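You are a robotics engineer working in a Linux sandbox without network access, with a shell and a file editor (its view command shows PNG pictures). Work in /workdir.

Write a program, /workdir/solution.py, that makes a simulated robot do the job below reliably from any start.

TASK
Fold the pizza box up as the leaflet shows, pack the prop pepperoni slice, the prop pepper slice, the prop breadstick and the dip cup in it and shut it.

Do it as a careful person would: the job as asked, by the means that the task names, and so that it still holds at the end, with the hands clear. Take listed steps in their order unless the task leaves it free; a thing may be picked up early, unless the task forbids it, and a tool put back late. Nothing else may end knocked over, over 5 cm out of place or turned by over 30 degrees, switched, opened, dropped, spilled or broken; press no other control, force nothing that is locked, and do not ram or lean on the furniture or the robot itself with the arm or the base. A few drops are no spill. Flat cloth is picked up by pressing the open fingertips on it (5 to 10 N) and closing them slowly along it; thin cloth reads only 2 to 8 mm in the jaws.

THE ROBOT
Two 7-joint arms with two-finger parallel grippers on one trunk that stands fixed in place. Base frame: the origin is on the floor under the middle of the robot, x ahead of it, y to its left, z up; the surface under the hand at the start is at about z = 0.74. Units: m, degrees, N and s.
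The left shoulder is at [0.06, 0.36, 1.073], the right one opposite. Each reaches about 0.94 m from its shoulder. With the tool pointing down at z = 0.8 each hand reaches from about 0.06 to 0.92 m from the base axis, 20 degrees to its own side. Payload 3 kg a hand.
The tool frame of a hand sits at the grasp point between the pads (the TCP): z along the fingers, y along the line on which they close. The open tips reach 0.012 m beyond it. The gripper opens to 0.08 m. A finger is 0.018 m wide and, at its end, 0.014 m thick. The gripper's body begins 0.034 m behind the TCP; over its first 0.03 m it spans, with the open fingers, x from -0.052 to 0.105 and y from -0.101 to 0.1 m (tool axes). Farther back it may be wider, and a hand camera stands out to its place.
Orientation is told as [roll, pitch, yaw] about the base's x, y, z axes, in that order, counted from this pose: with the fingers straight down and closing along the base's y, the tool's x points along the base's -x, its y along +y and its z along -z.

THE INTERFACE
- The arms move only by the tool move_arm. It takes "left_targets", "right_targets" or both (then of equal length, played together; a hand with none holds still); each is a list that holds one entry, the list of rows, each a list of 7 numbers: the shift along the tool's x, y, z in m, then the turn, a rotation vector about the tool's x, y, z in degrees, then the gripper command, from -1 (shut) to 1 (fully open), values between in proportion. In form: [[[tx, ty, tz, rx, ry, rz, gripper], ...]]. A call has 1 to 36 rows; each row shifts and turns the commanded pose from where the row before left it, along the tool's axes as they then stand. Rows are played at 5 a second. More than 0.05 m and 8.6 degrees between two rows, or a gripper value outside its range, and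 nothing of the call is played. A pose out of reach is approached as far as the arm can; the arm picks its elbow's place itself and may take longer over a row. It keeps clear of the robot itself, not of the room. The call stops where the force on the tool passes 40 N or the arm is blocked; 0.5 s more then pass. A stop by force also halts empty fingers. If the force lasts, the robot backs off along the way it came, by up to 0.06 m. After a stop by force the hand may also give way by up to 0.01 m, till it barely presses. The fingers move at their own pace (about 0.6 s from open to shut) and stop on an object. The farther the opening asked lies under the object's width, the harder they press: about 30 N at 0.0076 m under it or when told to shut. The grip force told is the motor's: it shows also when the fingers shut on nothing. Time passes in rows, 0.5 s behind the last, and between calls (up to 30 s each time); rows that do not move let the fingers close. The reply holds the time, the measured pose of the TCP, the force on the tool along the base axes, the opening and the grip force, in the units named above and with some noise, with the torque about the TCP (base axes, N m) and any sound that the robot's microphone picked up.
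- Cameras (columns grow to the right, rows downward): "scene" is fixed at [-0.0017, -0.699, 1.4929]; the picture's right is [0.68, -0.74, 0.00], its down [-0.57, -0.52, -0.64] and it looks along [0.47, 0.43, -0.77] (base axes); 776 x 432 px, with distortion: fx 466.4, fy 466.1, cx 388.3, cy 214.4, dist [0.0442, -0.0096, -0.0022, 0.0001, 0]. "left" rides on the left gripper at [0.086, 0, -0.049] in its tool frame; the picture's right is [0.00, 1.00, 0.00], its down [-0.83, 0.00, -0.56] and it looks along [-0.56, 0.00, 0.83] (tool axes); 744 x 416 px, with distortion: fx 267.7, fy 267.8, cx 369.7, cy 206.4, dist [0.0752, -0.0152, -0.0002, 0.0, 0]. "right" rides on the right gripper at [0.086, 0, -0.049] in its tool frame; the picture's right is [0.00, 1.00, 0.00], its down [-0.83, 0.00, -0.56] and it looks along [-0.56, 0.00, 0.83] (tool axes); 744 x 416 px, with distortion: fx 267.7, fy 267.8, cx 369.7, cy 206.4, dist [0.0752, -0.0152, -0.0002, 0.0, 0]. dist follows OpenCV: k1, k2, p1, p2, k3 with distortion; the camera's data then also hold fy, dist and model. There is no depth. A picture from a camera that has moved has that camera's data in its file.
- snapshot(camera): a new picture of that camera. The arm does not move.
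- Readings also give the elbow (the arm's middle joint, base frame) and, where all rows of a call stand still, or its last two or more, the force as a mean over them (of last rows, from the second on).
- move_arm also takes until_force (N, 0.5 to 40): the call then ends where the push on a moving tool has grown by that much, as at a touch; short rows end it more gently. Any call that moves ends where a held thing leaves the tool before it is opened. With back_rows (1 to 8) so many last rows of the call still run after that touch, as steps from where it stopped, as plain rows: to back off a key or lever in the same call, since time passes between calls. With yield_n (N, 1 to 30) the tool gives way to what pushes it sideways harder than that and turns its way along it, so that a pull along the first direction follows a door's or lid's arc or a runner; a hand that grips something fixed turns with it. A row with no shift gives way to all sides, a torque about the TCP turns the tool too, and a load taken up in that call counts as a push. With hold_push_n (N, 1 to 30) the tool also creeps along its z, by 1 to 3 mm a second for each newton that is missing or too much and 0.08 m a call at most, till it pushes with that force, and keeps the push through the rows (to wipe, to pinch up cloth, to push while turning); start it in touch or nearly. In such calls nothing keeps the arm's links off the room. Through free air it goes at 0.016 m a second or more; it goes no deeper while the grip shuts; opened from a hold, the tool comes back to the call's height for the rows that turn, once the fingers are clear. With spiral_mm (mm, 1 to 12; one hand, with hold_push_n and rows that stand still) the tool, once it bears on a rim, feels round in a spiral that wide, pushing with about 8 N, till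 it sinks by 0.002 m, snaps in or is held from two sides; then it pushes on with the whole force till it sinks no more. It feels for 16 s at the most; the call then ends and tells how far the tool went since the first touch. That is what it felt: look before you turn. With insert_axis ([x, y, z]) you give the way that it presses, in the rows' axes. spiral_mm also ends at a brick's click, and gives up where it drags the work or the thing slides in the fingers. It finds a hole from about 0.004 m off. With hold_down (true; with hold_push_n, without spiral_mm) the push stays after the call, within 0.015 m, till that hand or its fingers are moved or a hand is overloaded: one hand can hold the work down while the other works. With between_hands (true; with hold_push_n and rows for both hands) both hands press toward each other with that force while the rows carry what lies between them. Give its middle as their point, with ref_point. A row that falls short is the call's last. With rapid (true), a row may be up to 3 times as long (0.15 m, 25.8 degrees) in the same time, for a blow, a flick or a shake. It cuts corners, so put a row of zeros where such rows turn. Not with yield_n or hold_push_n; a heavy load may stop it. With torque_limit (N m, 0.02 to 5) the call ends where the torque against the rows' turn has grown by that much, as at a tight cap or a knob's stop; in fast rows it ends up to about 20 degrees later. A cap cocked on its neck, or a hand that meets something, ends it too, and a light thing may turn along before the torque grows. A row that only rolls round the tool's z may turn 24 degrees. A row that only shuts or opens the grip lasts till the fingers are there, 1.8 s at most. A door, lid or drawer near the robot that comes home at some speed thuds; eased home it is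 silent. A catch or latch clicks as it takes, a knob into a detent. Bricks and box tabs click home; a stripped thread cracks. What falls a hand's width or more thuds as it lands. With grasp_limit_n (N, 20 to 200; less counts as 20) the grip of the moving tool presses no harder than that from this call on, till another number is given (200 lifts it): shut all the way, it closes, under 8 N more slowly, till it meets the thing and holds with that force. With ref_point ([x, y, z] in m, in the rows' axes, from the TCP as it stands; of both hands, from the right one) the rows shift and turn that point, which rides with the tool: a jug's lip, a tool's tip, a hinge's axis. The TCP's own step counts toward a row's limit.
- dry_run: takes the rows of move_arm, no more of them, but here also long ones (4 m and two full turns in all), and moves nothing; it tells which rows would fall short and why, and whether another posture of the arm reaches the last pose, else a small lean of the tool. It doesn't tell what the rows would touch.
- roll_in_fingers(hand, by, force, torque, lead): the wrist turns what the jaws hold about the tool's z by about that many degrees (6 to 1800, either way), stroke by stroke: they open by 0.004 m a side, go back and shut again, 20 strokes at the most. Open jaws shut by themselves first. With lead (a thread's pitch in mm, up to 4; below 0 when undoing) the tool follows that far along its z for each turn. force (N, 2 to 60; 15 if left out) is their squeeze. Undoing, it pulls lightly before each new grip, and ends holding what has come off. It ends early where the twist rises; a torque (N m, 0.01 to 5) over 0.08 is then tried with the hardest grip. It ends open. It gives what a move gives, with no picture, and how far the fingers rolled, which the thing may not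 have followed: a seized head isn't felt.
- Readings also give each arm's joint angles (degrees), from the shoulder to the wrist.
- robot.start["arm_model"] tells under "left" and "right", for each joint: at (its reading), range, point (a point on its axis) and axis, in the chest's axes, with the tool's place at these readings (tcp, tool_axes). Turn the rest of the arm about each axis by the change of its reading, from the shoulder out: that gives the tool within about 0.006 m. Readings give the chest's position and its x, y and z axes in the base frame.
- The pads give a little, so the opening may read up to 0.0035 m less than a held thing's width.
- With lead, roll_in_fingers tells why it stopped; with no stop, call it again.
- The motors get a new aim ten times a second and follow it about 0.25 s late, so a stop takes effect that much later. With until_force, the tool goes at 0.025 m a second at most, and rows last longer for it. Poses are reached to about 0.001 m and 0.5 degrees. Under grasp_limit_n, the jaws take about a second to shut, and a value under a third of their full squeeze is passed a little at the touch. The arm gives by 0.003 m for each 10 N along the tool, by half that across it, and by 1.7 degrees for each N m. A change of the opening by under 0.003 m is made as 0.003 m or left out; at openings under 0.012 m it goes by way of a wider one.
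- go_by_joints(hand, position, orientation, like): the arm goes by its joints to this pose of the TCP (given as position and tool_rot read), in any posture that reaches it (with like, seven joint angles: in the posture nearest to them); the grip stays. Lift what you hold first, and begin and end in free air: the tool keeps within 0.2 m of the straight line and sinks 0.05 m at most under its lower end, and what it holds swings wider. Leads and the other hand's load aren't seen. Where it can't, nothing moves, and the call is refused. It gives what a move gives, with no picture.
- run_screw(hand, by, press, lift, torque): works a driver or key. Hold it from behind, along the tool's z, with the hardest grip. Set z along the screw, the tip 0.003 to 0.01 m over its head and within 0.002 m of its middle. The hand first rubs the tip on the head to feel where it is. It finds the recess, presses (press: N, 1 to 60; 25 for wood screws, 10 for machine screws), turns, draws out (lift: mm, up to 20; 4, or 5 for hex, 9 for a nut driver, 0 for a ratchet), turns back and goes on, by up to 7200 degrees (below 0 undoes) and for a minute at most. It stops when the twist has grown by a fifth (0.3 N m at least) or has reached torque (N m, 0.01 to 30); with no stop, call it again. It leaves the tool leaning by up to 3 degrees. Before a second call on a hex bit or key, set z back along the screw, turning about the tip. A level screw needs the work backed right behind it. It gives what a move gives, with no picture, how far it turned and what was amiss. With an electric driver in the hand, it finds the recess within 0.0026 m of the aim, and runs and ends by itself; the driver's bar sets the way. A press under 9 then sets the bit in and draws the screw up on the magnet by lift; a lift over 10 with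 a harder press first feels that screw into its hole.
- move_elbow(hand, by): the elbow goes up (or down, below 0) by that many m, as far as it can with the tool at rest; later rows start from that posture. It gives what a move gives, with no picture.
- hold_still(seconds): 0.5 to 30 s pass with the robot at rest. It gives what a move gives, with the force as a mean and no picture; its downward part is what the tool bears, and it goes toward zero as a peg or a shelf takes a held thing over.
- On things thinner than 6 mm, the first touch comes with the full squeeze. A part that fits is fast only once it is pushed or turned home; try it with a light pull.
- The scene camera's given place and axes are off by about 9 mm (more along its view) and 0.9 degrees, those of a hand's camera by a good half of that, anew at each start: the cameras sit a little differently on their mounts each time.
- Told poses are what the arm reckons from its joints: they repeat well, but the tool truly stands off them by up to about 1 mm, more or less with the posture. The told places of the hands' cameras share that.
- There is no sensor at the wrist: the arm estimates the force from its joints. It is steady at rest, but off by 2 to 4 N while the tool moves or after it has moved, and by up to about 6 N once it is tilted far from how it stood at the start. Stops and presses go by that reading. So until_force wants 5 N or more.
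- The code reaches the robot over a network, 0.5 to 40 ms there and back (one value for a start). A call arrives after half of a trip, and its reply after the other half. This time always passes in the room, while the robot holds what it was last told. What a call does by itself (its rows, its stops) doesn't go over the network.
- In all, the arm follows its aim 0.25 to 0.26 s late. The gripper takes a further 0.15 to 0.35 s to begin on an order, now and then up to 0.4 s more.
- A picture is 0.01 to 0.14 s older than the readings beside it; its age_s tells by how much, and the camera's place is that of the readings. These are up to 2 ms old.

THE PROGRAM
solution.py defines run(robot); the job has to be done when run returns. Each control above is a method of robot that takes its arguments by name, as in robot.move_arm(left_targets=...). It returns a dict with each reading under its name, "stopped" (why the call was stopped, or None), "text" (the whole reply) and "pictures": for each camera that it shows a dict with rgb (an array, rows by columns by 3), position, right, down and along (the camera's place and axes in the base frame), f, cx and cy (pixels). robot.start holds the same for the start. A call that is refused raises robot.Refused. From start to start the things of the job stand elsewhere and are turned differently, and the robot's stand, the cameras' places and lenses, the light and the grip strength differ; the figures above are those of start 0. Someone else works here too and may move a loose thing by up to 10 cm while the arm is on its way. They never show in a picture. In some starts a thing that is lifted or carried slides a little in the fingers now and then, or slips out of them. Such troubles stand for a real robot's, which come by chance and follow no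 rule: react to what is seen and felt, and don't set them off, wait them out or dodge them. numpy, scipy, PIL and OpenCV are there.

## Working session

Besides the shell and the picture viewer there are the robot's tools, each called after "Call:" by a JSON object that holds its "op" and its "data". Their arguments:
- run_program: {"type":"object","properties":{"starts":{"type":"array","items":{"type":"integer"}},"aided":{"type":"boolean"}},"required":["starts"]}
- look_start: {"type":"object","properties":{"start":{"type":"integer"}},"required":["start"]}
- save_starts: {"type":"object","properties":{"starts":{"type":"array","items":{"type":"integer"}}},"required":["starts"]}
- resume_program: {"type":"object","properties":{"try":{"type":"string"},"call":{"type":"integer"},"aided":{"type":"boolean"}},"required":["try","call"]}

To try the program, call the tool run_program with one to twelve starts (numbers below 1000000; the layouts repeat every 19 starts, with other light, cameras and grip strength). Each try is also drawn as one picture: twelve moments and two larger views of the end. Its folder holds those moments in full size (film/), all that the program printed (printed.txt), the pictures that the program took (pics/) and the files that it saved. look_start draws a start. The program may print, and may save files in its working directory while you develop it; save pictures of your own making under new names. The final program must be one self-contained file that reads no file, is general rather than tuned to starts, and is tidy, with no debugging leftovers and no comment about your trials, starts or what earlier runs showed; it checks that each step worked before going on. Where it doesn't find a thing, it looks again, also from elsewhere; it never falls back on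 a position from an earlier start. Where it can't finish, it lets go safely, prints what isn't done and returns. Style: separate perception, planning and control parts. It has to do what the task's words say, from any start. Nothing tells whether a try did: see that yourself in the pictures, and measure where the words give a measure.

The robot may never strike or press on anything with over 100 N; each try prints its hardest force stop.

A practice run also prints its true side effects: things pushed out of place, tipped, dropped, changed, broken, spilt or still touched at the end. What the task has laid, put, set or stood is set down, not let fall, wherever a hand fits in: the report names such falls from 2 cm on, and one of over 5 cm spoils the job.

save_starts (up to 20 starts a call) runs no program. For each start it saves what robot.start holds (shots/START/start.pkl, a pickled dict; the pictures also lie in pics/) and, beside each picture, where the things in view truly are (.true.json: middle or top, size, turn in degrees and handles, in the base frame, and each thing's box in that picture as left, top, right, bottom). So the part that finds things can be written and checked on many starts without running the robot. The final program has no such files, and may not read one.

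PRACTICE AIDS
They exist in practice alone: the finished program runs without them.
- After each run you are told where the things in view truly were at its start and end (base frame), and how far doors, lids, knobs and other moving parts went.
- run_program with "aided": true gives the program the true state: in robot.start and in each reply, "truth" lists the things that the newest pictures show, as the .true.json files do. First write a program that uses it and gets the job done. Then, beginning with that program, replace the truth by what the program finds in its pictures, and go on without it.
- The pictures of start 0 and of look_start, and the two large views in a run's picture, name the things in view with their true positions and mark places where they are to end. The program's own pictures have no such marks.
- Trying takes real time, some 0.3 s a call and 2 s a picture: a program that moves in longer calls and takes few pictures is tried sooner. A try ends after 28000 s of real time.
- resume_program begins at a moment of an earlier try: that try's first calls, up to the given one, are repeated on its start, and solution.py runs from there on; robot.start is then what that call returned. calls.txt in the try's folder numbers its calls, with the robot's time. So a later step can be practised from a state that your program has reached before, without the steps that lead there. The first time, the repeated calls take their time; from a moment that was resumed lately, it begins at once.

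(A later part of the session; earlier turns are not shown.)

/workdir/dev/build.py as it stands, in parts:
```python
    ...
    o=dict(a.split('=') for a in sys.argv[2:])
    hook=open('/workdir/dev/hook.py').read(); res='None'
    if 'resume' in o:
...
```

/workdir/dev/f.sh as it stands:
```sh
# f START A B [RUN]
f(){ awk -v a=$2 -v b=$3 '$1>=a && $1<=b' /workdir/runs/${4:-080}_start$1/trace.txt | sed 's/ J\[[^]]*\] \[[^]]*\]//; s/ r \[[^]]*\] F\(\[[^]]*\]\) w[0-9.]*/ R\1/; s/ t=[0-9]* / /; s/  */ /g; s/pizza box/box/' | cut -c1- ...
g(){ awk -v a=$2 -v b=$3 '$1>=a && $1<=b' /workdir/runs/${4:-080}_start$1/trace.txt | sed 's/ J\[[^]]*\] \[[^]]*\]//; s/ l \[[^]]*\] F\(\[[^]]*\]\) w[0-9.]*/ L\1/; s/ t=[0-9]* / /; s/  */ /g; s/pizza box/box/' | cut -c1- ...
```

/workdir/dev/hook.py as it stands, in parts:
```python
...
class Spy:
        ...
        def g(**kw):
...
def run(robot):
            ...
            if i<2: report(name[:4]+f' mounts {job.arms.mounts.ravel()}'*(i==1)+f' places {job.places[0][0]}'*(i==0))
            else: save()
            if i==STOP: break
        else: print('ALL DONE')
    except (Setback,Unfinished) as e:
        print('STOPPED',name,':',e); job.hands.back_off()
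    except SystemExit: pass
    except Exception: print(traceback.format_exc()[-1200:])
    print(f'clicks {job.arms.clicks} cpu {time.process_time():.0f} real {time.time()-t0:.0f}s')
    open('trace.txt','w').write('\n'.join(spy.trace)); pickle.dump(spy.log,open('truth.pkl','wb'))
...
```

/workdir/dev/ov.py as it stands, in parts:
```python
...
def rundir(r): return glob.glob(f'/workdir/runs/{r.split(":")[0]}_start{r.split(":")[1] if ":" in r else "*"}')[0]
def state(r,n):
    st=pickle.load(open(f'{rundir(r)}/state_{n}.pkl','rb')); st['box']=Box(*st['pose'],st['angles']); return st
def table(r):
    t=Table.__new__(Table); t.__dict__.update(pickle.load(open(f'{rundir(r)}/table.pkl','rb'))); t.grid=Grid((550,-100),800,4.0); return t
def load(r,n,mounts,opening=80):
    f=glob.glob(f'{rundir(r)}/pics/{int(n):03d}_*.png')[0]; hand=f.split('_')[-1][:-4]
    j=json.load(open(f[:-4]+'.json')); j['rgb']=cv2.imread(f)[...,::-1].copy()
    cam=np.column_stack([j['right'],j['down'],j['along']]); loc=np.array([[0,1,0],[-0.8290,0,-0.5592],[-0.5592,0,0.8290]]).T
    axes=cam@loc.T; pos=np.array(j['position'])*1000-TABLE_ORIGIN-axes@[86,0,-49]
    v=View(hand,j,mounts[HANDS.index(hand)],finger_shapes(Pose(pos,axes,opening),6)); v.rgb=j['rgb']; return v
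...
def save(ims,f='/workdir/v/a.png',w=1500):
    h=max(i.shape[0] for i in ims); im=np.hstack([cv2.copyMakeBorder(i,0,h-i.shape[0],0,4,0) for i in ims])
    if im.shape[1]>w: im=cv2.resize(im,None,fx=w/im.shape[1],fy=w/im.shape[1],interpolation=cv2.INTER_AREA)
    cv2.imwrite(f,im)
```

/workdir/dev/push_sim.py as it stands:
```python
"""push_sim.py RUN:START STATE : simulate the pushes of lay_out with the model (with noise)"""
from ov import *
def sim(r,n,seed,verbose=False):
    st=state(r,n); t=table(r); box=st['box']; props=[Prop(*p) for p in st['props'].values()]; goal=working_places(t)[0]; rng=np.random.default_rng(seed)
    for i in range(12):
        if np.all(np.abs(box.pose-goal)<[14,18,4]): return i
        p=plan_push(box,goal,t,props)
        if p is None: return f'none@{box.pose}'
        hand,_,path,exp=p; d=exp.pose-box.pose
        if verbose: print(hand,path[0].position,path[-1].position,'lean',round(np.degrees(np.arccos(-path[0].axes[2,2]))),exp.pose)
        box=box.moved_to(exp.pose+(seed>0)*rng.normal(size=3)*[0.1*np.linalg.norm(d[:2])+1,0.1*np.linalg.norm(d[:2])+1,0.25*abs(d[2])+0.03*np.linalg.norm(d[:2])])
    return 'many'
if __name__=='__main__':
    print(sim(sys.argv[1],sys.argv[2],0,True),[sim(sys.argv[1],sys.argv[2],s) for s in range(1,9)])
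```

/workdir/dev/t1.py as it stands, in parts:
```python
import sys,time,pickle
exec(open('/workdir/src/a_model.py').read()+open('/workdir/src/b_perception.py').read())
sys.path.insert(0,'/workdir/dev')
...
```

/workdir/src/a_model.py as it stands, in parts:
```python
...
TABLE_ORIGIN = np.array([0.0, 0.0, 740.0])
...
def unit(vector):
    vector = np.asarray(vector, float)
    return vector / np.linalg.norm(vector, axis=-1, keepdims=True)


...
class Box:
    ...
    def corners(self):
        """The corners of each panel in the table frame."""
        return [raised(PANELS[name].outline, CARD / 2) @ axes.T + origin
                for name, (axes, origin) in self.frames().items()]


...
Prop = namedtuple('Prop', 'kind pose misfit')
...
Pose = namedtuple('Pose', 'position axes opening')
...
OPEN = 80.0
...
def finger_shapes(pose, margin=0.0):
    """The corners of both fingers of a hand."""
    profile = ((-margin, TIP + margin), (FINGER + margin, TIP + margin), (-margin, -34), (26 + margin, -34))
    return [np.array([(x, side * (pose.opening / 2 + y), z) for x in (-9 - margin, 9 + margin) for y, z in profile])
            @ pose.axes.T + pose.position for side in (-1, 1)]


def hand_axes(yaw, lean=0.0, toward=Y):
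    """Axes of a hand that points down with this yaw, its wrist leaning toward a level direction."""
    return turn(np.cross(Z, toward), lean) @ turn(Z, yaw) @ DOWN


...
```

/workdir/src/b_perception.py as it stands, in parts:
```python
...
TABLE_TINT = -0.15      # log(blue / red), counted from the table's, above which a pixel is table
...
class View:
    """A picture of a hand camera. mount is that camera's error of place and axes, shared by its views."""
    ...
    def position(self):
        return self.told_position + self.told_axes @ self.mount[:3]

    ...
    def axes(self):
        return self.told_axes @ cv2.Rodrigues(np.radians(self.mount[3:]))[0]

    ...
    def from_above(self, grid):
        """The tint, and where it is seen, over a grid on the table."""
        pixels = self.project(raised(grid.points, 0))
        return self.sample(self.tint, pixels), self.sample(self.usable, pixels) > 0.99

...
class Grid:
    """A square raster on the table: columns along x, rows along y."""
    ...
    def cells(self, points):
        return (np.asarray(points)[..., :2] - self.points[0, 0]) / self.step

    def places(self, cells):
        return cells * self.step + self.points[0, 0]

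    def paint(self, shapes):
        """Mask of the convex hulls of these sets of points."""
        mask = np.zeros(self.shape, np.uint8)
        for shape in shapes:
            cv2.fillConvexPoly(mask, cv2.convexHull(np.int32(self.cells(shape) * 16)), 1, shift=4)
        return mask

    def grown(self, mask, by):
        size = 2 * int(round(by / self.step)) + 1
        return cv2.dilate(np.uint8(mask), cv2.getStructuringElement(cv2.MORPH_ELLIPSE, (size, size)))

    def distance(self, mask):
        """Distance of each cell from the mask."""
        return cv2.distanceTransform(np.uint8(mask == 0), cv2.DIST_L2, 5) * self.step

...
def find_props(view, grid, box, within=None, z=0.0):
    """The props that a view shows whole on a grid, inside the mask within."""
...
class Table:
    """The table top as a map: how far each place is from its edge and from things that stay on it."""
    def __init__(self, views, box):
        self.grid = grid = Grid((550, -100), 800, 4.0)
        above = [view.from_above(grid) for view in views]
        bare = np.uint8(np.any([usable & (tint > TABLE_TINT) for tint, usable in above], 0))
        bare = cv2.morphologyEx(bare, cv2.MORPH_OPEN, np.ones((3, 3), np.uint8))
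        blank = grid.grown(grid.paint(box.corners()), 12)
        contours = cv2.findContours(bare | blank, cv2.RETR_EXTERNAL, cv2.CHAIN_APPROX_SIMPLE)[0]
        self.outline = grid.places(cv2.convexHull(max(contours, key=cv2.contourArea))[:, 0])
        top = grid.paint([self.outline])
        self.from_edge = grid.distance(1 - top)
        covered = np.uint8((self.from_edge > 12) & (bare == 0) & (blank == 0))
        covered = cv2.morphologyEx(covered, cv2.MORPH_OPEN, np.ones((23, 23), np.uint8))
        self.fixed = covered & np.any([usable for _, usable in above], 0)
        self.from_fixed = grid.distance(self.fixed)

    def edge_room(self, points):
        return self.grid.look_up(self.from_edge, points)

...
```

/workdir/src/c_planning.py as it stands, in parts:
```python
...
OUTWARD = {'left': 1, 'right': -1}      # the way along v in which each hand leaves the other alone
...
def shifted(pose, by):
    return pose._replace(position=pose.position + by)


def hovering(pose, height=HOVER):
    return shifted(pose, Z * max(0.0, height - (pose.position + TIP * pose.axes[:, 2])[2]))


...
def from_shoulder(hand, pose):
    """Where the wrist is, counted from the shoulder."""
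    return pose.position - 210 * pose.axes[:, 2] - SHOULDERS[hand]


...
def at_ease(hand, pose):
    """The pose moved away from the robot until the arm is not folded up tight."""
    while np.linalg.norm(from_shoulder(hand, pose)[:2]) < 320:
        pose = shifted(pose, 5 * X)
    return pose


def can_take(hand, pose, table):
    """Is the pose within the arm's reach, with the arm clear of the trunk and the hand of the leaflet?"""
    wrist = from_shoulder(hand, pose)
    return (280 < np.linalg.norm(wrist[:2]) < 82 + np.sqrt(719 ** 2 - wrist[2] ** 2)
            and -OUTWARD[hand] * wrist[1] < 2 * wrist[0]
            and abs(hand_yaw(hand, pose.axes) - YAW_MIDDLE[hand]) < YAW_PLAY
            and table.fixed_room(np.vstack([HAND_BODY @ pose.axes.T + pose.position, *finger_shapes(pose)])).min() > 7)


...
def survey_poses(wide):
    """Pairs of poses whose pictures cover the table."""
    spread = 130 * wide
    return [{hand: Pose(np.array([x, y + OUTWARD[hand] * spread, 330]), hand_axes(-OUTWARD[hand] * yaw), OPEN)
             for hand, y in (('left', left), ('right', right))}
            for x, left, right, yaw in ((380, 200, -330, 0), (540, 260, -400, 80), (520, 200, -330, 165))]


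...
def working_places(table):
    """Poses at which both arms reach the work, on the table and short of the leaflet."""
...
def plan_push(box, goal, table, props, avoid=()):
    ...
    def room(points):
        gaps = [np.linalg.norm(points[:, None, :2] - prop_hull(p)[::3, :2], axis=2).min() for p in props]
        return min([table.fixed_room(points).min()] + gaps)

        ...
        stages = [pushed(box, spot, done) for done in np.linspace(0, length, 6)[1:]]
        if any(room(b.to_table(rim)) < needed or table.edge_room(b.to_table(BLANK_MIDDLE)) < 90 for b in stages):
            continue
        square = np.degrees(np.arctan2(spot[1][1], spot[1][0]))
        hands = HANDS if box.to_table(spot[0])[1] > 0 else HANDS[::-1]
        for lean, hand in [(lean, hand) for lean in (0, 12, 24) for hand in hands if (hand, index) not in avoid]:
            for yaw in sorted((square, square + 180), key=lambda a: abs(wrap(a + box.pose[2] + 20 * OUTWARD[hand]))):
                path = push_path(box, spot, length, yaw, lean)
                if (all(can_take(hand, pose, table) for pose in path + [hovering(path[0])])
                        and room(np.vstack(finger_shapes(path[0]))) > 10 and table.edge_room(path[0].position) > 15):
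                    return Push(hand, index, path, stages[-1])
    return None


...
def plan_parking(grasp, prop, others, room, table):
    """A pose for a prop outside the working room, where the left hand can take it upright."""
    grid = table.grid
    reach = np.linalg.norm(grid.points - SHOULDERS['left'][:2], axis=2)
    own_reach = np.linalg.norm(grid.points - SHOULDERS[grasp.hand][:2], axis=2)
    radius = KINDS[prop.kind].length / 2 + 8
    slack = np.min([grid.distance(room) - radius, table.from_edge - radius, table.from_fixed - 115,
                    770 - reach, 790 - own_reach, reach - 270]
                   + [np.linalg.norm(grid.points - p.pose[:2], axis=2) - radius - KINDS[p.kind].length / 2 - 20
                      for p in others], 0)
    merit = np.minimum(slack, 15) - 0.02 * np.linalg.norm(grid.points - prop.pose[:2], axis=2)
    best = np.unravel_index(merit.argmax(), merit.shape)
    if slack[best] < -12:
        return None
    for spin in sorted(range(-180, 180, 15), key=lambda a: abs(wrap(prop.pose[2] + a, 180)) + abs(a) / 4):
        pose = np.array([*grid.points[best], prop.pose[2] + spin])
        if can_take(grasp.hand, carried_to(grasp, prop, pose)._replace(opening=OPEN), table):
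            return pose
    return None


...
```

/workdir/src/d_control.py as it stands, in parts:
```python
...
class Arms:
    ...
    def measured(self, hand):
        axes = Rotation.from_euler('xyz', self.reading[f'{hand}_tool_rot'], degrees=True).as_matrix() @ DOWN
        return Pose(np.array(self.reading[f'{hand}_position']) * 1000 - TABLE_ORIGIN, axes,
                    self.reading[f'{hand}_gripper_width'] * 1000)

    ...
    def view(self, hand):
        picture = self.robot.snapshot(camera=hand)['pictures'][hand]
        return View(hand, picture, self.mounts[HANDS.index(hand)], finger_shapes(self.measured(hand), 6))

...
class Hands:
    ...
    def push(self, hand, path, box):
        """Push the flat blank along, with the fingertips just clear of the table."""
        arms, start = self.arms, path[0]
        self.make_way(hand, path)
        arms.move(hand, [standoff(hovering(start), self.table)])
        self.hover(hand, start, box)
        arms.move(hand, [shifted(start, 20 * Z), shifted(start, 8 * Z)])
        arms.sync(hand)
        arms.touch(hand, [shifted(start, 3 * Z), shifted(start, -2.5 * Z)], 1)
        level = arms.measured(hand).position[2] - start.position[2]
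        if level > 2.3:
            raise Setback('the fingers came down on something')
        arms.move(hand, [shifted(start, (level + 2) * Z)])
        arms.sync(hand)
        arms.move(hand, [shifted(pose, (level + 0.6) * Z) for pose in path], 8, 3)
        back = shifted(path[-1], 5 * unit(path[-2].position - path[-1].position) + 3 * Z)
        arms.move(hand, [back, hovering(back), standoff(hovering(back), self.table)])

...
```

```bash
cd /workdir; python - <<'E'
def sub(p,a,b):
    s=open(p).read(); assert s.count(a)==1,(p,a,s.count(a)); open(p,'w').write(s.replace(a,b))
c='/workdir/src/c_planning.py'; d='/workdir/src/d_control.py'
sub(c,"return (280 < np.linalg.norm(wrist[:2])","return (310 < np.linalg.norm(wrist[:2])")
sub(c,"""                if (all(can_take(hand, pose, table) for pose in path + [hovering(path[0])])
                        and room(np.vstack(finger_shapes(path[0]))) > 10 and table.edge_room(path[0].position) > 15):
""","""                if (all(can_take(hand, pose, table) for pose in path + [hovering(path[0])])
                        and room(np.vstack(finger_shapes(path[0]))) > 10):
""")
sub(c,"770 - reach, 790 - own_reach, reach - 270]","770 - reach, 790 - own_reach, reach - 335]")
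sub(d,"level = arms.measured(hand).position[2] - start.position[2]\n","level = max(-0.3, arms.measured(hand).position[2] - start.position[2])\n")
sub(d,"shifted(pose, (level + 0.6) * Z)","shifted(pose, (level + 1.3) * Z)")
sub(d,"shifted(start, (level + 2) * Z)","shifted(start, (level + 2.5) * Z)")
E
cat > dev/push_all.py <<'E'
from push_sim import *
import re,time
R={0:'080:0',1:'079:1',2:'079:2',**{k:f'080:{k}' for k in range(4,15)}}
for k,r in R.items():
    if len(sys.argv)>1 and str(k) not in sys.argv[1:]: continue
    lines=open(rundir(r)+'/looks.txt').read().split('\n'); ns=[int(l[1:].split()[0]) for l in lines if l.startswith('#')]
    p0=state(r,ns[0])['pose']; n=[x for x in ns[:8] if np.abs(state(r,x)['pose']-p0).max()<6][-1]
    t=table(r); t0=time.time(); near=t.outline[:,0].min()
    print(k,p0,working_places(t)[0],'near',np.median([t.grid.points[j][t.edge_room(t.grid.points[j])>0,0].min() for j in range(170,210)]),[sim(r,n,s,len(sys.argv)>1 and s==0) for s in range(0,6)],f'{time.time()-t0:.0f}s')
E
cd dev; python push_all.py
```

```text
0 [ 456.1 -196.1  -29.5] [470. -74.   0.] near 174.0 [5, 4, 5, 6, 4, 5] 2s
1 [ 555.3 -220.9   -5.6] [ 500. -110.    0.] near 278.0 [3, 3, 3, 4, 2, 3] 1s
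2 [618.  -93.3  -4.6] [ 500. -110.    0.] near 326.0 [2, 2, 1, 2, 2, 1] 0s
4 [576.9 -91.3  -1.5] [ 500. -110.    0.] near 226.0 [2, 2, 1, 2, 2, 1] 0s
5 [ 518.7 -373.2  -31.8] [474.  -78.8   0. ] near 226.0 [3, 4, 4, 6, 6, 4] 2s
6 [ 644.3 -218.    -1.2] [ 500. -110.    0.] near 278.0 [4, 5, 5, 6, 4, 4] 9s
7 [ 631.  -147.7    2. ] [ 500. -110.    0.] near 226.0 [2, 3, 2, 3, 4, 2] 1s
8 [ 643.4 -125.6   33.6] [ 500. -110.    0.] near 326.0 [5, 3, 6, 5, 4, 6] 4s
9 [ 558.3 -146.8   32.1] [ 500. -110.    0.] near 274.0 [3, 4, 5, 2, 4, 4] 3s
10 [ 468.7 -335.8    2. ] [430. -26.   0.] near 174.0 [3, 3, 2, 4, 4, 3] 1s
11 [ 682.7 -243.1   -2. ] [ 500. -110.    0.] near 326.0 [2, 3, 4, 3, 3, 3] 1s
12 [ 568.6 -285.1  -38.9] [ 500. -110.    0.] near 222.0 [4, 4, 4, 3, 4, 5] 1s
13 [ 431.5 -161.2    9.6] [426.  -21.2   0. ] near 178.0 [2, 2, 2, 4, 2, 2] 1s
14 [ 550.6 -273.2   11.3] [458.  -59.6   0. ] near 174.0 [4, 5, 4, 5, 6, 4] 2s
```

```bash
cd /workdir; . dev/f.sh; for s in 6 11 13; do echo == $s; n=$(grep -m1 "carry.*left the tool" runs/080_start$s/trace.txt | cut -d' ' -f1); f $s $((n-4)) $((n+4)) | cut -c1-110 | sed 's/ R\[[^]]*\]//'; done; python - <<'E'
import re,glob,numpy as np
# in-hand slides: prop minus hand at set-down, against at lift
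for d in sorted(glob.glob('/workdir/runs/080_start*')):
    L=open(d+'/trace.txt').read().split('\n'); out=[]; pr={}; cur=None
    for l in L:
        m=re.findall(r'(pepperoni|pepper sl|breadstic|dip cup)\[([^]]*)\]',l)
        for k,v in m: pr[k]=np.array(v.split(),float)
        if ' carry:' in l and m:
            p=np.array(re.search(r' l \[([^]]*)\]',l).group(1).split(),float); k=m[0][0]; o=pr[k][:3]-p
            o=np.array([np.hypot(*o[:2]),o[2]])
            if cur==k and np.abs(o-o0).max()>2: out.append(f'{l.split()[0]} {k} {o0.round()}->{o.round()}')
            cur,o0=k,o
        if ' set_down:' in l or 'pick_up' in l: cur=None
    print(d[-2:],out, 'filled',sorted(float(x) for x in re.findall(r'filled #\d+ .* ([\d.]+)',open(d+'/looks.txt').read()))[:3])
E
```

```text
== 6
1255 pick_up:1459 l [800.9 222.8 19.9] F[-0.1 0.3 1.5] w79.9 
1257 pick_up:1461 l [800.9 222.8 19.9] F[-0.2 0.3 1.5] w54.5 
1259 carry:1469 l [800.7 221.9 77.1] F[-1.4 0.1 1.3] w39.8 pepper sl[798 221 11 -7] stopped in 
1261 draw_out:1245 l [801. 222. 142.3] F[-1.4 1.2 0.1] w0.0 
1263 draw_out:1247 l [800.9 341.8 142.7] F[ 0.1 -0.2 0.9] w0.0 
== 11
664 pick_up:1459 l [675.2 182.8 22.6] F[-0.5 1.2 -0.5] w79.4 
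666 pick_up:1461 l [674.9 182.9 22.1] F[-1.7 -0.5 1.6] w54.5 
668 carry:1469 l [674.9 182.7 85.2] F[-1.1 0.4 -0.1] w48.5 pepperoni[676 185 11 16] stopped in 
670 put_back:1234 l [674.6 182.4 87. ] F[ 1.9 -0.6 -2.7] w19.2 
672 set_down:1481 l [674.8 183. 34.5] F[0.1 0.4 0.8] w0.0 stopped in row 13 (left hand): the fo
== 13
47 carry:1469 l [557.2 112.6 53.3] F[0.2 0.7 0.8] w54.5 pepper sl[557 113 44 15] 
50 carry:1469 l [586.1 248. 53.5] F[-1.4 0.2 -0.4] w45.2 pepper sl[586 206 11 6] stopped in r
52 put_back:1234 l [556.7 112.5 86.9] F[-1.7 -0.1 0.7] w0.0 
54 set_down:1481 l [557.9 113. 19.4] F[-0.5 1.3 0.9] w0.0 
t0 [] filled [1.0, 1.0, 1.0]
10 [] filled [1.0, 1.0, 1.0]
11 ['736 pepper sl [ 0. -9.]->[  1. -17.]'] filled [1.0, 1.0, 1.0]
12 [] filled [1.0, 1.0, 1.0]
13 ['50 pepper sl [ 0. -9.]->[ 42. -42.]'] filled [1.0, 1.0, 1.0]
14 [] filled [0.31, 1.0, 1.0]
t4 [] filled [1.0, 1.0, 1.0]
t5 [] filled [1.0, 1.0, 1.0]
t6 ['1290 pepper sl [ 2. -8.]->[  2. -14.]', '1496 dip cup [  1. -11.]->[  1. -15.]'] filled [0.01, 1.0, 1.0]
t7 ['724 breadstic [  0. -11.]->[  0. -13.]'] filled [1.0, 1.0, 1.0]
t8 [] filled [1.0]
t9 [] filled [1.0, 1.0]
```

```bash
cd /workdir; grep -v filled runs/080_start10/looks.txt | tail -9 | cut -c1-120; echo; grep -v filled runs/080_start6/looks.txt | sed -n '/Bk=4/,$p' | cut -c1-120 | head -14; . dev/f.sh; f 10 790 815 | cut -c1-70; ls runs/080_start10/pics | grep png | tail -28 | tr '\n' ' '
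```

```text
#514 t499  q0.91 [430.9 -25.2   2.6] err[ 1.4 -0.9  0.1] Fr=91/89 Top=90/87 In=90/92
#533 t515  q0.90 [495.5  93.2  -0. ] err[ 1.4 -0.7 -0. ] 
#581 t572  q0.90 [495.7  93.1  -0. ] err[ 1.6 -0.7  0. ] Fl=77/78
#629 t633  q0.89 [494.8  92.9   0.8] err[ 1.6 -0.8  0.1] NW=94/95
#648 t646  q0.87 [455.3  93.1  -0. ] err[ 1.7 -0.7  0.1] 
#695 t700  q0.85 [452.6  94.    0.5] err[ 1.9 -0.7  0.1] FW=95/94
#730 t747  q0.85 [452.6  91.8   0.4] err[  1.4 -12.8   0.6] Bk=39/-0 Lid=13/11
#761 t778  q0.85 [452.4  91.9   0.3] err[ 1.6 -0.5 -0.1] 
   SETBACK 841 go:1184 t=837 l [519.6 121.2 329.3] F[ 1.8 -1.   0.2] w79.7 r [ 519.9 -251.6  330.1] F[-0.1 -1.2  0.3] w8

791 go:1183 l [520. 200.5 329.6] F[-1.1 -0.5 -1.3] w79.7 R[-0.3 0.4 -0
793 go:1183 l [518.6 331.2 329.6] F[ 0.3 -1.8 -2. ] w79.7 R[ 0. -0.3 -
795 go:1184 l [379.9 329.5 329.2] F[-0.2 0. -2. ] w79.7 R[-0.4 -1.6 0.
799 go:1183 l [379.9 329.5 329.2] F[-0.2 0. -2.1] w79.7 R[ 0.1 -1.3 0.
801 go:1183 l [379.2 388.2 329.5] F[ 1.4 -0.9 -0.9] w79.7 R[ 0.3 0. -0
803 go:1184 l [539.8 389.9 329.2] F[ 0.6 -1.1 -2.2] w79.7 R[-0.3 -0.7 
807 go:1183 l [539.6 389.9 329.3] F[ 0.9 -1. -2.1] w79.7 R[-0.6 -0.5 0
809 go:1183 l [539.7 389.9 329.3] F[ 0.9 -1. -2.1] w79.7 R[-0.5 -0.4 0
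811 go:1184 l [520. 329.9 329.7] F[ 0.5 -2.4 -0.3] w79.7 R[-1.5 -0.3 -
815 go:1183 l [520.1 329.9 329.6] F[ 0.6 -2.4 -0.2] w79.7 R[-1.6 -0.3 
779_left.png 780_right.png 783_left.png 786_left.png 793_left.png 796_left.png 803_left.png 811_left.png 812_right.png 815_left.png 822_left.png 823_right.png 832_left.png 833_right.png 840_left.png 841_right.png 848_left.png 849_right.png 856_left.png 857_right.png 865_left.png 866_right.png 877_left.png 878_right.png 887_left.png 888_right.png 895_left.png 896_right.png 
```

```bash
cd /workdir; grep -v filled runs/080_start6/looks.txt | tail -24 | cut -c1-110 | head -12; . dev/f.sh; f 10 761 772 | cut -c1-70; cat > /tmp/a.py <<'E'
import sys; sys.path.insert(0,'/workdir/dev')
from ov import *
r='080:10'; st=state(r,761); t=table(r); print(st['props'], st['packed'])
ims=[]
for n in (779,783,786):
    v=load(r,n,st['mounts']); print(n,v.position,find_props(v,Grid((550,50),560,1.5),st['box'],None)); ims.append(v.rgb[...,::-1])
print(t.edge_room(np.array([[462,287.],[462,324],[435,324]])))
save(ims[1:])
E
python /tmp/a.py
```

```text
#852 t823  q0.93 [494.2  93.6   0.8] err[ 0.4 -1.  -0.2] NW=92/94
#899 t879  q0.93 [491.4  94.5   1.3] err[ 0.1 -0.9 -0.1] FW=94/94
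#932 t923  q0.90 [491.2  92.1   1.3] err[  0.1 -12.6   0.5] Bk=39/-0 Lid=11/11
#963 t954  q0.90 [490.7  92.    1.2] err[ 0.3 -1.3 -0.2] 
   SETBACK 969 go:1183 t=960 l [882.5 129.2 138.3] F[0.9 0.6 0.9] w79.6 r [ 421.2 -328.9  291.6] F[ 1.4 -1.6 -
   SETBACK 1008 go:1183 t=990 l [879.6 135.4 142.6] F[-0.1 -1.   1.3] w79.6 r [ 520.1 -329.3  330.2] F[3.7 1. 
   SETBACK 1047 go:1183 t=1024 l [878.8 134.8 140.1] F[0.5 0.6 1.1] w79.6 r [ 519.5 -330.7  330.4] F[ 2.  -0.1
   SETBACK 1086 go:1183 t=1057 l [877.4 131.1 140.4] F[-0.6 -1.5  1.1] w79.6 r [ 519.3 -330.1  329.9] F[ 2.2 -
   SETBACK 1116 go:1184 t=1082 l [520.2 200.4 330.2] F[-0.1 -0.1  0.8] w79.6 r [ 519.9 -329.9  330.1] F[ 1.7 -
#1137 t1098  q0.88 [490.7  92.    1.3] err[ 0.4 -1.3 -0.2] 
   SETBACK 1143 go:1183 t=1104 l [877.7 133.7 140. ] F[0. 0. 1.] w79.6 r [ 419.4 -329.   291.8] F[1.3 0.1 1.2]
   SETBACK 1182 go:1183 t=1134 l [877.5 132.1 140.3] F[-0.3 -0.5  1.4] w79.6 r [ 520.3 -329.4  329.9] F[2.9 0.
762 approach:1640 l [464.1 289.6 140.8] F[ 0.8 -1.2 0. ] w79.7 R[-1.5 
765 go:1183 l [464.1 289.5 140.9] F[ 0.8 -1.2 0. ] w79.7 R[-1.2 0.7 -1
767 go:1183 l [464.1 289.4 140.9] F[ 1.2 -0.8 0.1] w79.7 R[-1.5 0.5 -1
769 go:1184 l [380. 200.2 329.3] F[ 2.9 -1.4 -0.7] w79.7 R[-0.6 0. -0.
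{'pepper slice': ('pepper slice', array([464.2, 289.2, 178.7]), np.float64(1.046046968174873)), 'breadstick': ('breadstick', array([680. , 204.8, 172.6]), np.float64(0.8648212082888925)), 'dip cup': ('dip cup', array([718.2,  35.7, 184. ]), np.float64(0.6212880683840761))} {'pepperoni slice': ('pepperoni slice', array([418.8,  50.6, 180.4]), np.float64(0.4290337890950064))}
779 [284.7 232.7 288.9] [Prop(kind='breadstick', pose=array([680.3, 204.8, 172.6]), misfit=np.float64(0.8202438271526191)), Prop(kind='pepperoni slice', pose=array([788.2, 140.5,   2.7]), misfit=np.float64(0.7039294086463032))]
783 [784.5 228.9 191.2] [Prop(kind='pepperoni slice', pose=array([783. , 141.9, 181.3]), misfit=np.float64(0.5055437371876559))]
786 [781.8 229.9  98.8] [Prop(kind='pepperoni slice', pose=array([783.4, 139.6, 181.5]), misfit=np.float64(0.9162851201993334))]
[81.6 45.6 48. ]
```

View /workdir/v/a.png

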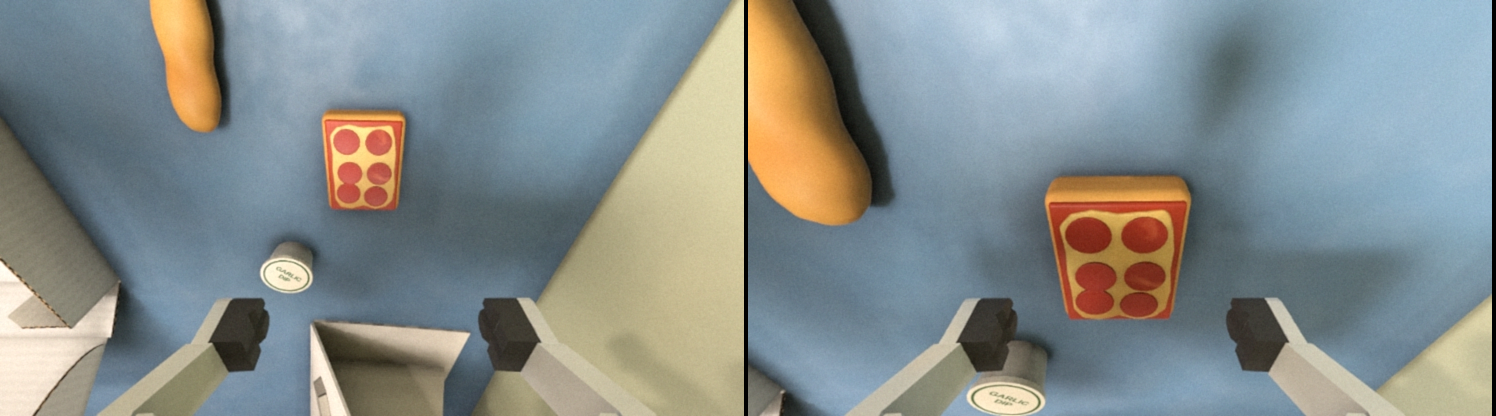

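```bash
cd /workdir; cat > /tmp/a.py <<'E'
import sys; sys.path.insert(0,'/workdir/dev')
from ov import *
r='080:10'; st=state(r,761); t=table(r)
ims=[]
for n in (811,815,822,832,840,848,856,865):
    v=load(r,n,st['mounts']); g=Grid((550,50),560,1.5); print(n,v.position,[(p.kind,p.pose) for p in find_props(v,g,st['box'],t.edge_room(g.points)>4)],len(find_props(v,g,st['box'],None))); ims.append(v.rgb[...,::-1])
save(ims[1:3])
E
python /tmp/a.py
```

```text
811 [284.7 229.2 289.9] [('breadstick', array([680. , 204.8, 172.6])), ('pepperoni slice', array([421.8,  47.9, 180.6]))] 2
815 [465.2 377.9 191.7] [('breadstick', array([681. , 206.4, 170.8]))] 1
822 [293.1 198.4 380.3] [('breadstick', array([680. , 204.1, 172.3])), ('pepperoni slice', array([420.7,  49. ,   0.3]))] 2
832 [523.2 347.2 379.6] [('breadstick', array([681. , 205.5, 171.8])), ('pepperoni slice', array([416.2,  45.9, 181.1])), ('dip cup', array([717. ,  35.5, 133.6]))] 3
840 [605.8 224.8 380.2] [('pepperoni slice', array([416.1,  49.2, 180.9]))] 1
848 [292.2 328.5 379.7] [('breadstick', array([680.1, 205. , 171.7])), ('pepperoni slice', array([420.5,  47. , 180.7]))] 2
856 [524.1 476.9 380. ] [('breadstick', array([681. , 206.8, 171.6])), ('dip cup', array([717.9,  35.6,  94.4]))] 2
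865 [605.9 353.9 380.1] [('pepperoni slice', array([415.9,  46.3, 180.3]))] 1
```

View /workdir/v/a.png

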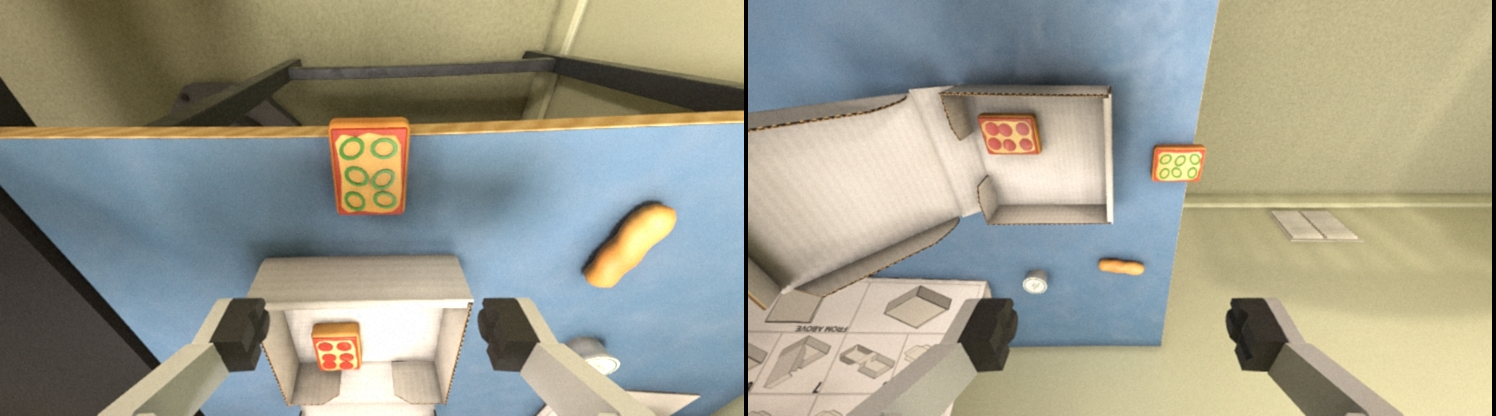

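```bash
cd /workdir; cat > dev/tabs.py <<'E'
from ov import *
import os
def survey_views(r):
    ns=[int(os.path.basename(f)[:3]) for f in sorted(glob.glob(rundir(r)+'/pics/[0-9][0-9][0-9]_*t.png')) if not os.path.basename(f).startswith('000')][:6]
    n=min(int(f.split('_')[-1][:-4]) for f in glob.glob(rundir(r)+'/state_*.pkl')); st=state(r,n)
    return [load(r,k,st['mounts']) for k in ns],st
if __name__=='__main__':
    tiles=[]
    for r in sys.argv[1:]:
        views,st=survey_views(r); t=Table(views,st['box']); g=t.grid
        ab=[v.from_above(g) for v in views]; yes=np.sum([u&(ti>TABLE_TINT) for ti,u in ab],0); seen=np.sum([u for _,u in ab],0)
        im=np.zeros(g.shape+(3,),np.uint8); im[seen>0]=(70,70,70); im[yes>0]=(0,140,255); im[(yes>0)&(yes*2>seen)]=(200,120,40); im[t.fixed>0]=(0,0,200)
        cv2.polylines(im,[np.int32(g.cells(t.outline))],True,(0,255,0),1); im=np.ascontiguousarray(im.transpose(1,0,2)[::-1,::-1][40:340]); cv2.putText(im,r,(5,15),0,0.5,(255,255,255)); tiles.append(im)
    tiles+=[0*im]*(-len(tiles)%4)
    cv2.imwrite('/workdir/v/a.png',np.vstack([np.hstack(tiles[j:j+4]) for j in range(0,len(tiles),4)]))
E
cd dev; python tabs.py 080:10 080:0 080:13 080:14 080:5 080:8 080:12 080:6
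```

```text
(no output)
```

View /workdir/v/a.png

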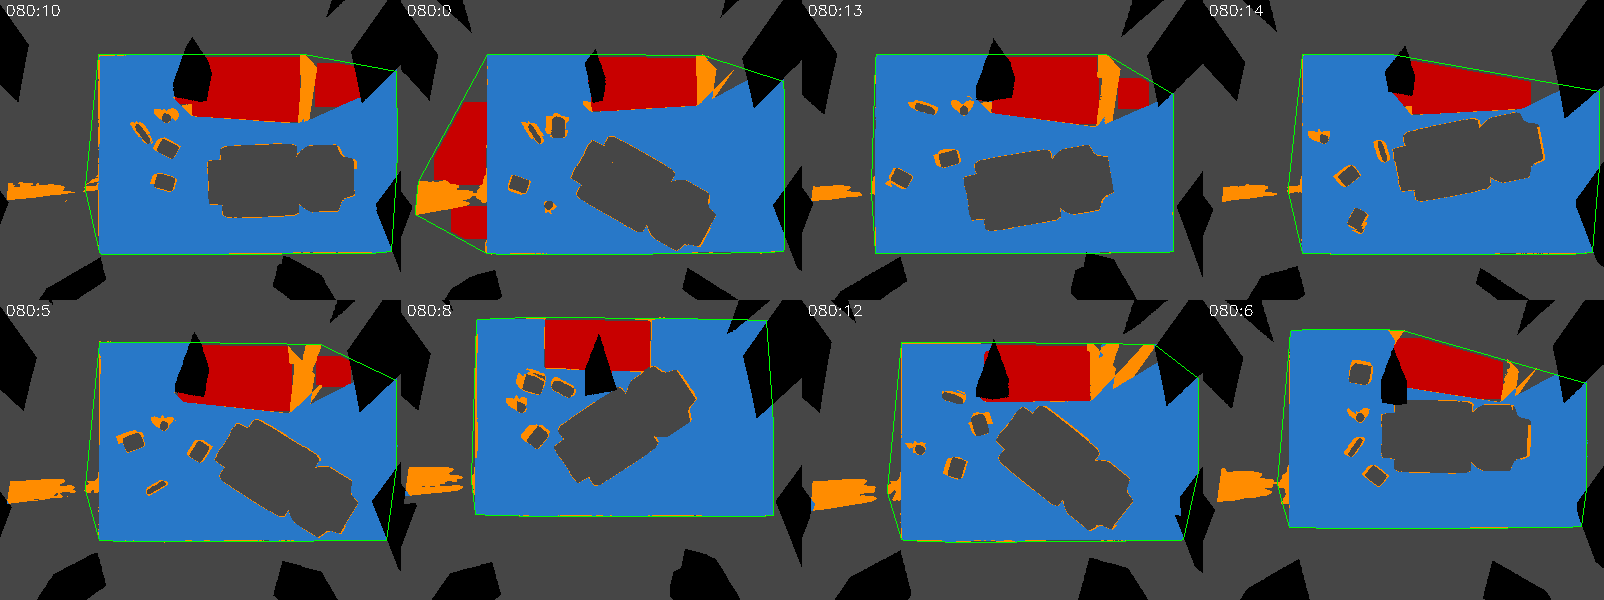

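```bash
cd /workdir; cat > /tmp/a.py <<'E'
import sys; sys.path.insert(0,'/workdir/dev')
from ov import *
j=json.load(open(glob.glob('/workdir/runs/080_start10/pics/007_left.json')[0])); j['rgb']=np.full((416,744,3),100,np.uint8)
loc=np.array([[0,1,0],[-0.8290,0,-0.5592],[-0.5592,0,0.8290]]).T
def fake(h,p):
    cam=p.axes@loc; k=dict(j,position=(p.position+p.axes@[86,0,-49]+TABLE_ORIGIN)/1000,right=cam[:,0],down=cam[:,1],along=cam[:,2])
    return View(h,k,np.zeros(6),finger_shapes(p,6))
g=Grid((550,-100),800,8.0); P=g.points; zone=(P[...,0]>200)&(P[...,0]<1000)&(P[...,1]>-750)&(P[...,1]<560)
for o in ((80,80,80),(0,80,80),(80,0,80),(0,0,80),(0,0,0),(30,80,80)):
    seen=sum(np.int32(fake(h,p._replace(opening=w)).from_above(g)[1]) for w,poses in zip(o,survey_poses(0)) for h,p in poses.items())
    u=P[zone&(seen==0)]; print(o,len(u),(zone&(seen==1)).sum(),[tuple(x) for x in np.int32(u[::max(1,len(u)//6)]).tolist()])
E
python /tmp/a.py
```

```text
(80, 80, 80) 555 1125 [(766, -748), (998, -732), (966, -692), (982, -100), (894, -68), (814, -36), (950, 556)]
(0, 80, 80) 2 459 [(990, -68), (998, -68)]
(80, 0, 80) 1173 1715 [(766, -748), (726, -700), (902, -660), (758, -596), (710, 428), (790, 508), (950, 556)]
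(0, 0, 80) 0 2343 []
(0, 0, 0) 0 2343 []
(30, 80, 80) 414 813 [(998, -748), (950, -132), (958, -100), (918, -76), (854, -52), (870, -28)]
```

```bash
cd /workdir; python - <<'E'
def sub(p,a,b):
    s=open(p).read(); assert s.count(a)==1,(p,a,s.count(a)); open(p,'w').write(s.replace(a,b))
c='/workdir/src/c_planning.py'; d='/workdir/src/d_control.py'; b='/workdir/src/b_perception.py'
sub(c,"""    return [{hand: Pose(np.array([x, y + OUTWARD[hand] * spread, 330]), hand_axes(-OUTWARD[hand] * yaw), OPEN)
             for hand, y in (('left', left), ('right', right))}
            for x, left, right, yaw in ((380, 200, -330, 0), (540, 260, -400, 80), (520, 200, -330, 165))]
""","""    return [{hand: Pose(np.array([x, y + OUTWARD[hand] * spread, 330]), hand_axes(-OUTWARD[hand] * yaw), opening)
             for hand, y in (('left', left), ('right', right))}
            for x, left, right, yaw, opening in (
                (380, 200, -330, 0, 0), (540, 260, -400, 80, OPEN), (520, 200, -330, 165, OPEN))]
""")
sub(c,'''    """The pose moved away from the robot until the arm is not folded up tight."""
    while np.linalg.norm(from_shoulder(hand, pose)[:2]) < 320:
        pose = shifted(pose, 5 * X)
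    return pose
''','''    """The pose moved to where the arm is neither folded up tight nor stretched out."""
    while np.linalg.norm(from_shoulder(hand, pose)[:2]) < 320:
        pose = shifted(pose, 5 * X)
    while np.linalg.norm(from_shoulder(hand, pose)) > 770:
        pose = shifted(pose, -5 * unit(from_shoulder(hand, pose) * [1, 1, 0]))
    return pose
''')
sub(b,"""        above = [view.from_above(grid) for view in views]
        bare = np.uint8(np.any([usable & (tint > TABLE_TINT) for tint, usable in above], 0))
        bare = cv2.morphologyEx(bare, cv2.MORPH_OPEN, np.ones((3, 3), np.uint8))
        blank = grid.grown(grid.paint(box.corners()), 12)
        contours = cv2.findContours(bare | blank, cv2.RETR_EXTERNAL, cv2.CHAIN_APPROX_SIMPLE)[0]
        self.outline = grid.places(cv2.convexHull(max(contours, key=cv2.contourArea))[:, 0])
        top = grid.paint([self.outline])
        self.from_edge = grid.distance(1 - top)
        covered = np.uint8((self.from_edge > 12) & (bare == 0) & (blank == 0))
        covered = cv2.morphologyEx(covered, cv2.MORPH_OPEN, np.ones((23, 23), np.uint8))
        self.fixed = covered & np.any([usable for _, usable in above], 0)
        self.from_fixed = grid.distance(self.fixed)
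""","""        tints, usable = map(np.array, zip(*[view.from_above(grid) for view in views]))
        seen, bare = usable.sum(0), (usable & (tints > TABLE_TINT)).sum(0)
        top = cv2.morphologyEx(np.uint8(2 * bare > np.maximum(seen, 2)), cv2.MORPH_OPEN, np.ones((3, 3), np.uint8))
        contours = cv2.findContours(top, cv2.RETR_EXTERNAL, cv2.CHAIN_APPROX_SIMPLE)[0]
        middle, size, angle = cv2.minAreaRect(max(contours, key=cv2.contourArea))
        self.from_edge = grid.distance(1 - grid.paint([grid.places(cv2.boxPoints((middle, size, angle)))]))
        blank = grid.grown(grid.paint(box.corners()), 12)
        covered = np.uint8((self.from_edge > 12) & (seen > 0) & (bare == 0) & (blank == 0))
        self.fixed = cv2.morphologyEx(covered, cv2.MORPH_OPEN, np.ones((23, 23), np.uint8))
        self.from_fixed = grid.distance(self.fixed)
""")
sub(b,"""        middle, size, angle = cv2.minAreaRect(max(contours, key=cv2.contourArea))
        self.from_edge = grid.distance(1 - grid.paint([grid.places(cv2.boxPoints((middle, size, angle)))]))
""","""        corners = grid.places(cv2.boxPoints(cv2.minAreaRect(max(contours, key=cv2.contourArea))))
        self.from_edge = grid.distance(1 - grid.paint([corners]))
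""")
sub('/workdir/dev/tabs.py',"cv2.polylines(im,[np.int32(g.cells(t.outline))],True,(0,255,0),1)","im[(t.from_edge>0)&(t.from_edge<6)]=(0,255,0)")
sub('/workdir/dev/push_all.py',"; near=t.outline[:,0].min()","")
E
cd dev; python tabs.py 080:10 080:0 080:13 080:14 080:5 080:8 080:12 080:6; cat > /tmp/a.py <<'E'
import sys; sys.path.insert(0,'/workdir/dev')
from tabs import *
r='080:6'; st=state(r,963); t=table(r); v,s0=survey_views(r); t2=Table(v,s0['box']); p=Prop(*st['props']['pepper slice'])
for f in sorted(glob.glob(rundir(r)+'/pics/*left.png'),key=lambda f:int(os.path.basename(f).split('_')[0])):
    n=int(os.path.basename(f).split('_')[0])
    if 1000<n<1075:
        v=load(r,n,st['mounts']); g=Grid(p.pose,260,1.2)
        if v.position[2]<200 and v.position[0]>700: print(n,v.position,[[(q.kind,q.pose) for q in find_props(v,g,st['box'],w)] for w in (t.edge_room(g.points)>4,t2.edge_room(g.points)>4)]); im=v.rgb[...,::-1]
a=cv2.imread('/workdir/v/a.png'); a=cv2.resize(a,None,fx=0.7,fy=0.7,interpolation=cv2.INTER_AREA); save([a,im],w=1700)
E
python /tmp/a.py
```

```text
1022 [787.9  95.2 141.5] [[], []]
1061 [784.9  96.  143.9] [[], []]
```

View /workdir/v/a.png

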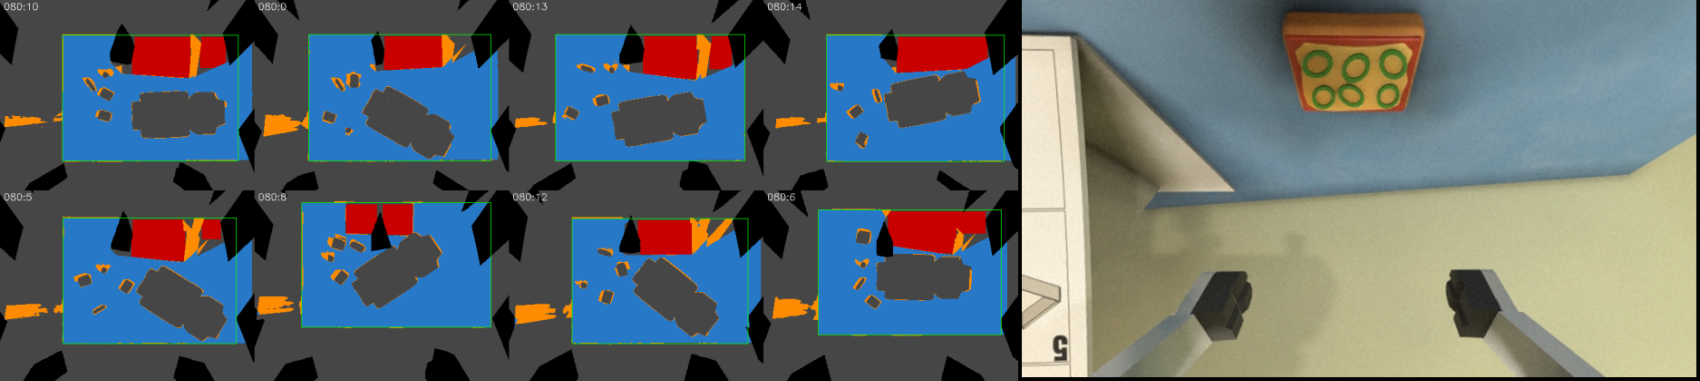

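```bash
cd /workdir; sed -n '1313,1315p' solution.py; python - <<'E'
import re,glob,numpy as np
for d in sorted(glob.glob('/workdir/runs/080_start*')):
    L=open(d+'/trace.txt').read().split('\n'); out=[]
    for i,l in enumerate(L):
        if ' pry:1315' in l:
            F=lambda l,h:np.array(re.search(' '+h+r' \[[^]]*\] F\[([^]]*)\]',l).group(1).split(),float)
            h='l' if F(L[i-1],'l')[2]>F(L[i-1],'r')[2] else 'r'; o='lr'.replace(h,'')
            a=re.search(r'(NS|FS|Fl|NW|FW)=(\d+)',l); b=re.search(r'box\[[^]]*\]',l)
            out.append(f"{h}{F(L[i-1],h)[2]:.0f}/{np.hypot(*F(L[i-1],o)[:2]):.0f}>{np.hypot(*F(l,o)[:2]):.0f}:{a.group(2) if a else '-'}"+('m' if b else '')+('!' if 'stopped' in l else ''))
    print(d[-2:],*out)
E
. dev/f.sh; g 9 239 252 | cut -c1-110;  g 14 293 300 | cut -c1-110
```

```text
            crease.move_by(crease.pad_offset(arms.measured(hand), edge, 0)[0] + 0.2, 0)
            up, away = crease.prying(bite + more)
            arms.move(hand, up)
t0 l25/8>16:26m r30/6>12:30m
10 l25/9>16:26m r28/7>12:30m l30/8>16:28 l22/12>15:23 r28/3>12:28m
11 l27/6>18:25m r30/8>12:30m l30/6>13:30 l24/8>18:24 r29/9>10:29m
12 l26/7>10:27m r28/10>15:30 l29/3>15:29 l26/8>13:24 r28/10>15:28m
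13 l25/10>14:26m r29/5>12:29m l28/6>14:29 l24/12>16:22 r27/4>12:26m
14 l25/7>2:-m! l23/6>17:25m r27/10>15:30m
t4 l24/7>13:25m r29/6>11:29 l29/9>15:30 l24/12>15:25 r27/5>11:30m
t5 l23/7>17:24m r28/7>13:30 l29/7>17:29 l24/8>16:23 r32/10>14:27m
t6 l24/6>15:26m r26/8>13:30m l28/7>16:29 l24/5>11:24 r28/9>12:29m
t7 l23/8>13:24m r28/10>15:30m l27/11>17:28 l22/11>1:5 l21/6>14:30m r30/12>2:5m r29/8>15:34
t8
t9 l26/4>2:-m! l26/4>14:26m r28/10>13:31
239 pin:1292 L[-0.2 0.2 1.9] r [ 396.7 -131.5 33.6] F[0.7 2.7 1.1] w80.0 
241 pin:1295 L[-3.9 1.2 23.5] r [ 396.5 -131.6 33.7] F[1. 2.8 1.2] w80.0 
243 pin:1297 L[-0.6 0.3 26.4] r [ 396.5 -131.7 33.7] F[1. 2.8 1.1] w80.0 
245 pry:1304 L[-0.3 0.4 26.1] r [ 396. -131.7 21.7] F[0.1 1.7 3. ] w80.0 
247 pry:1306 L[-0.6 0.6 26.7] r [ 398. -131.7 13.8] F[-0.1 -1.1 4.9] w79.6 
249 pry:1312 L[-0.2 0.2 26. ] r [ 405.8 -131.7 13.8] F[-3.2 2.4 2.7] w80.0 
251 pry:1315 L[-1. 1.3 4.1] r [ 408. -131.4 13.8] F[ 0. 1.5 -0.8] w80.0 box[ 511 -108 1 -180] stopped in row 5
293 pry:1304 L[ 0.8 3.4 25.2] r [342.1 -80.5 21.3] F[-1.5 -0.1 2.8] w79.7 
295 pry:1306 L[ 0.8 3.4 24.9] r [344.4 -80.7 14.2] F[ 0. -1. 6.1] w79.7 
297 pry:1312 L[ 1. 3.5 24.8] r [351.5 -81.4 14.1] F[-6.5 0.7 3.8] w79.9 
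299 pry:1315 L[-0.3 1.9 0.8] r [352.8 -81.3 13.9] F[-0.8 1.5 -0.6] w79.7 box[459 -58 2 179] stopped in row 5 (
```

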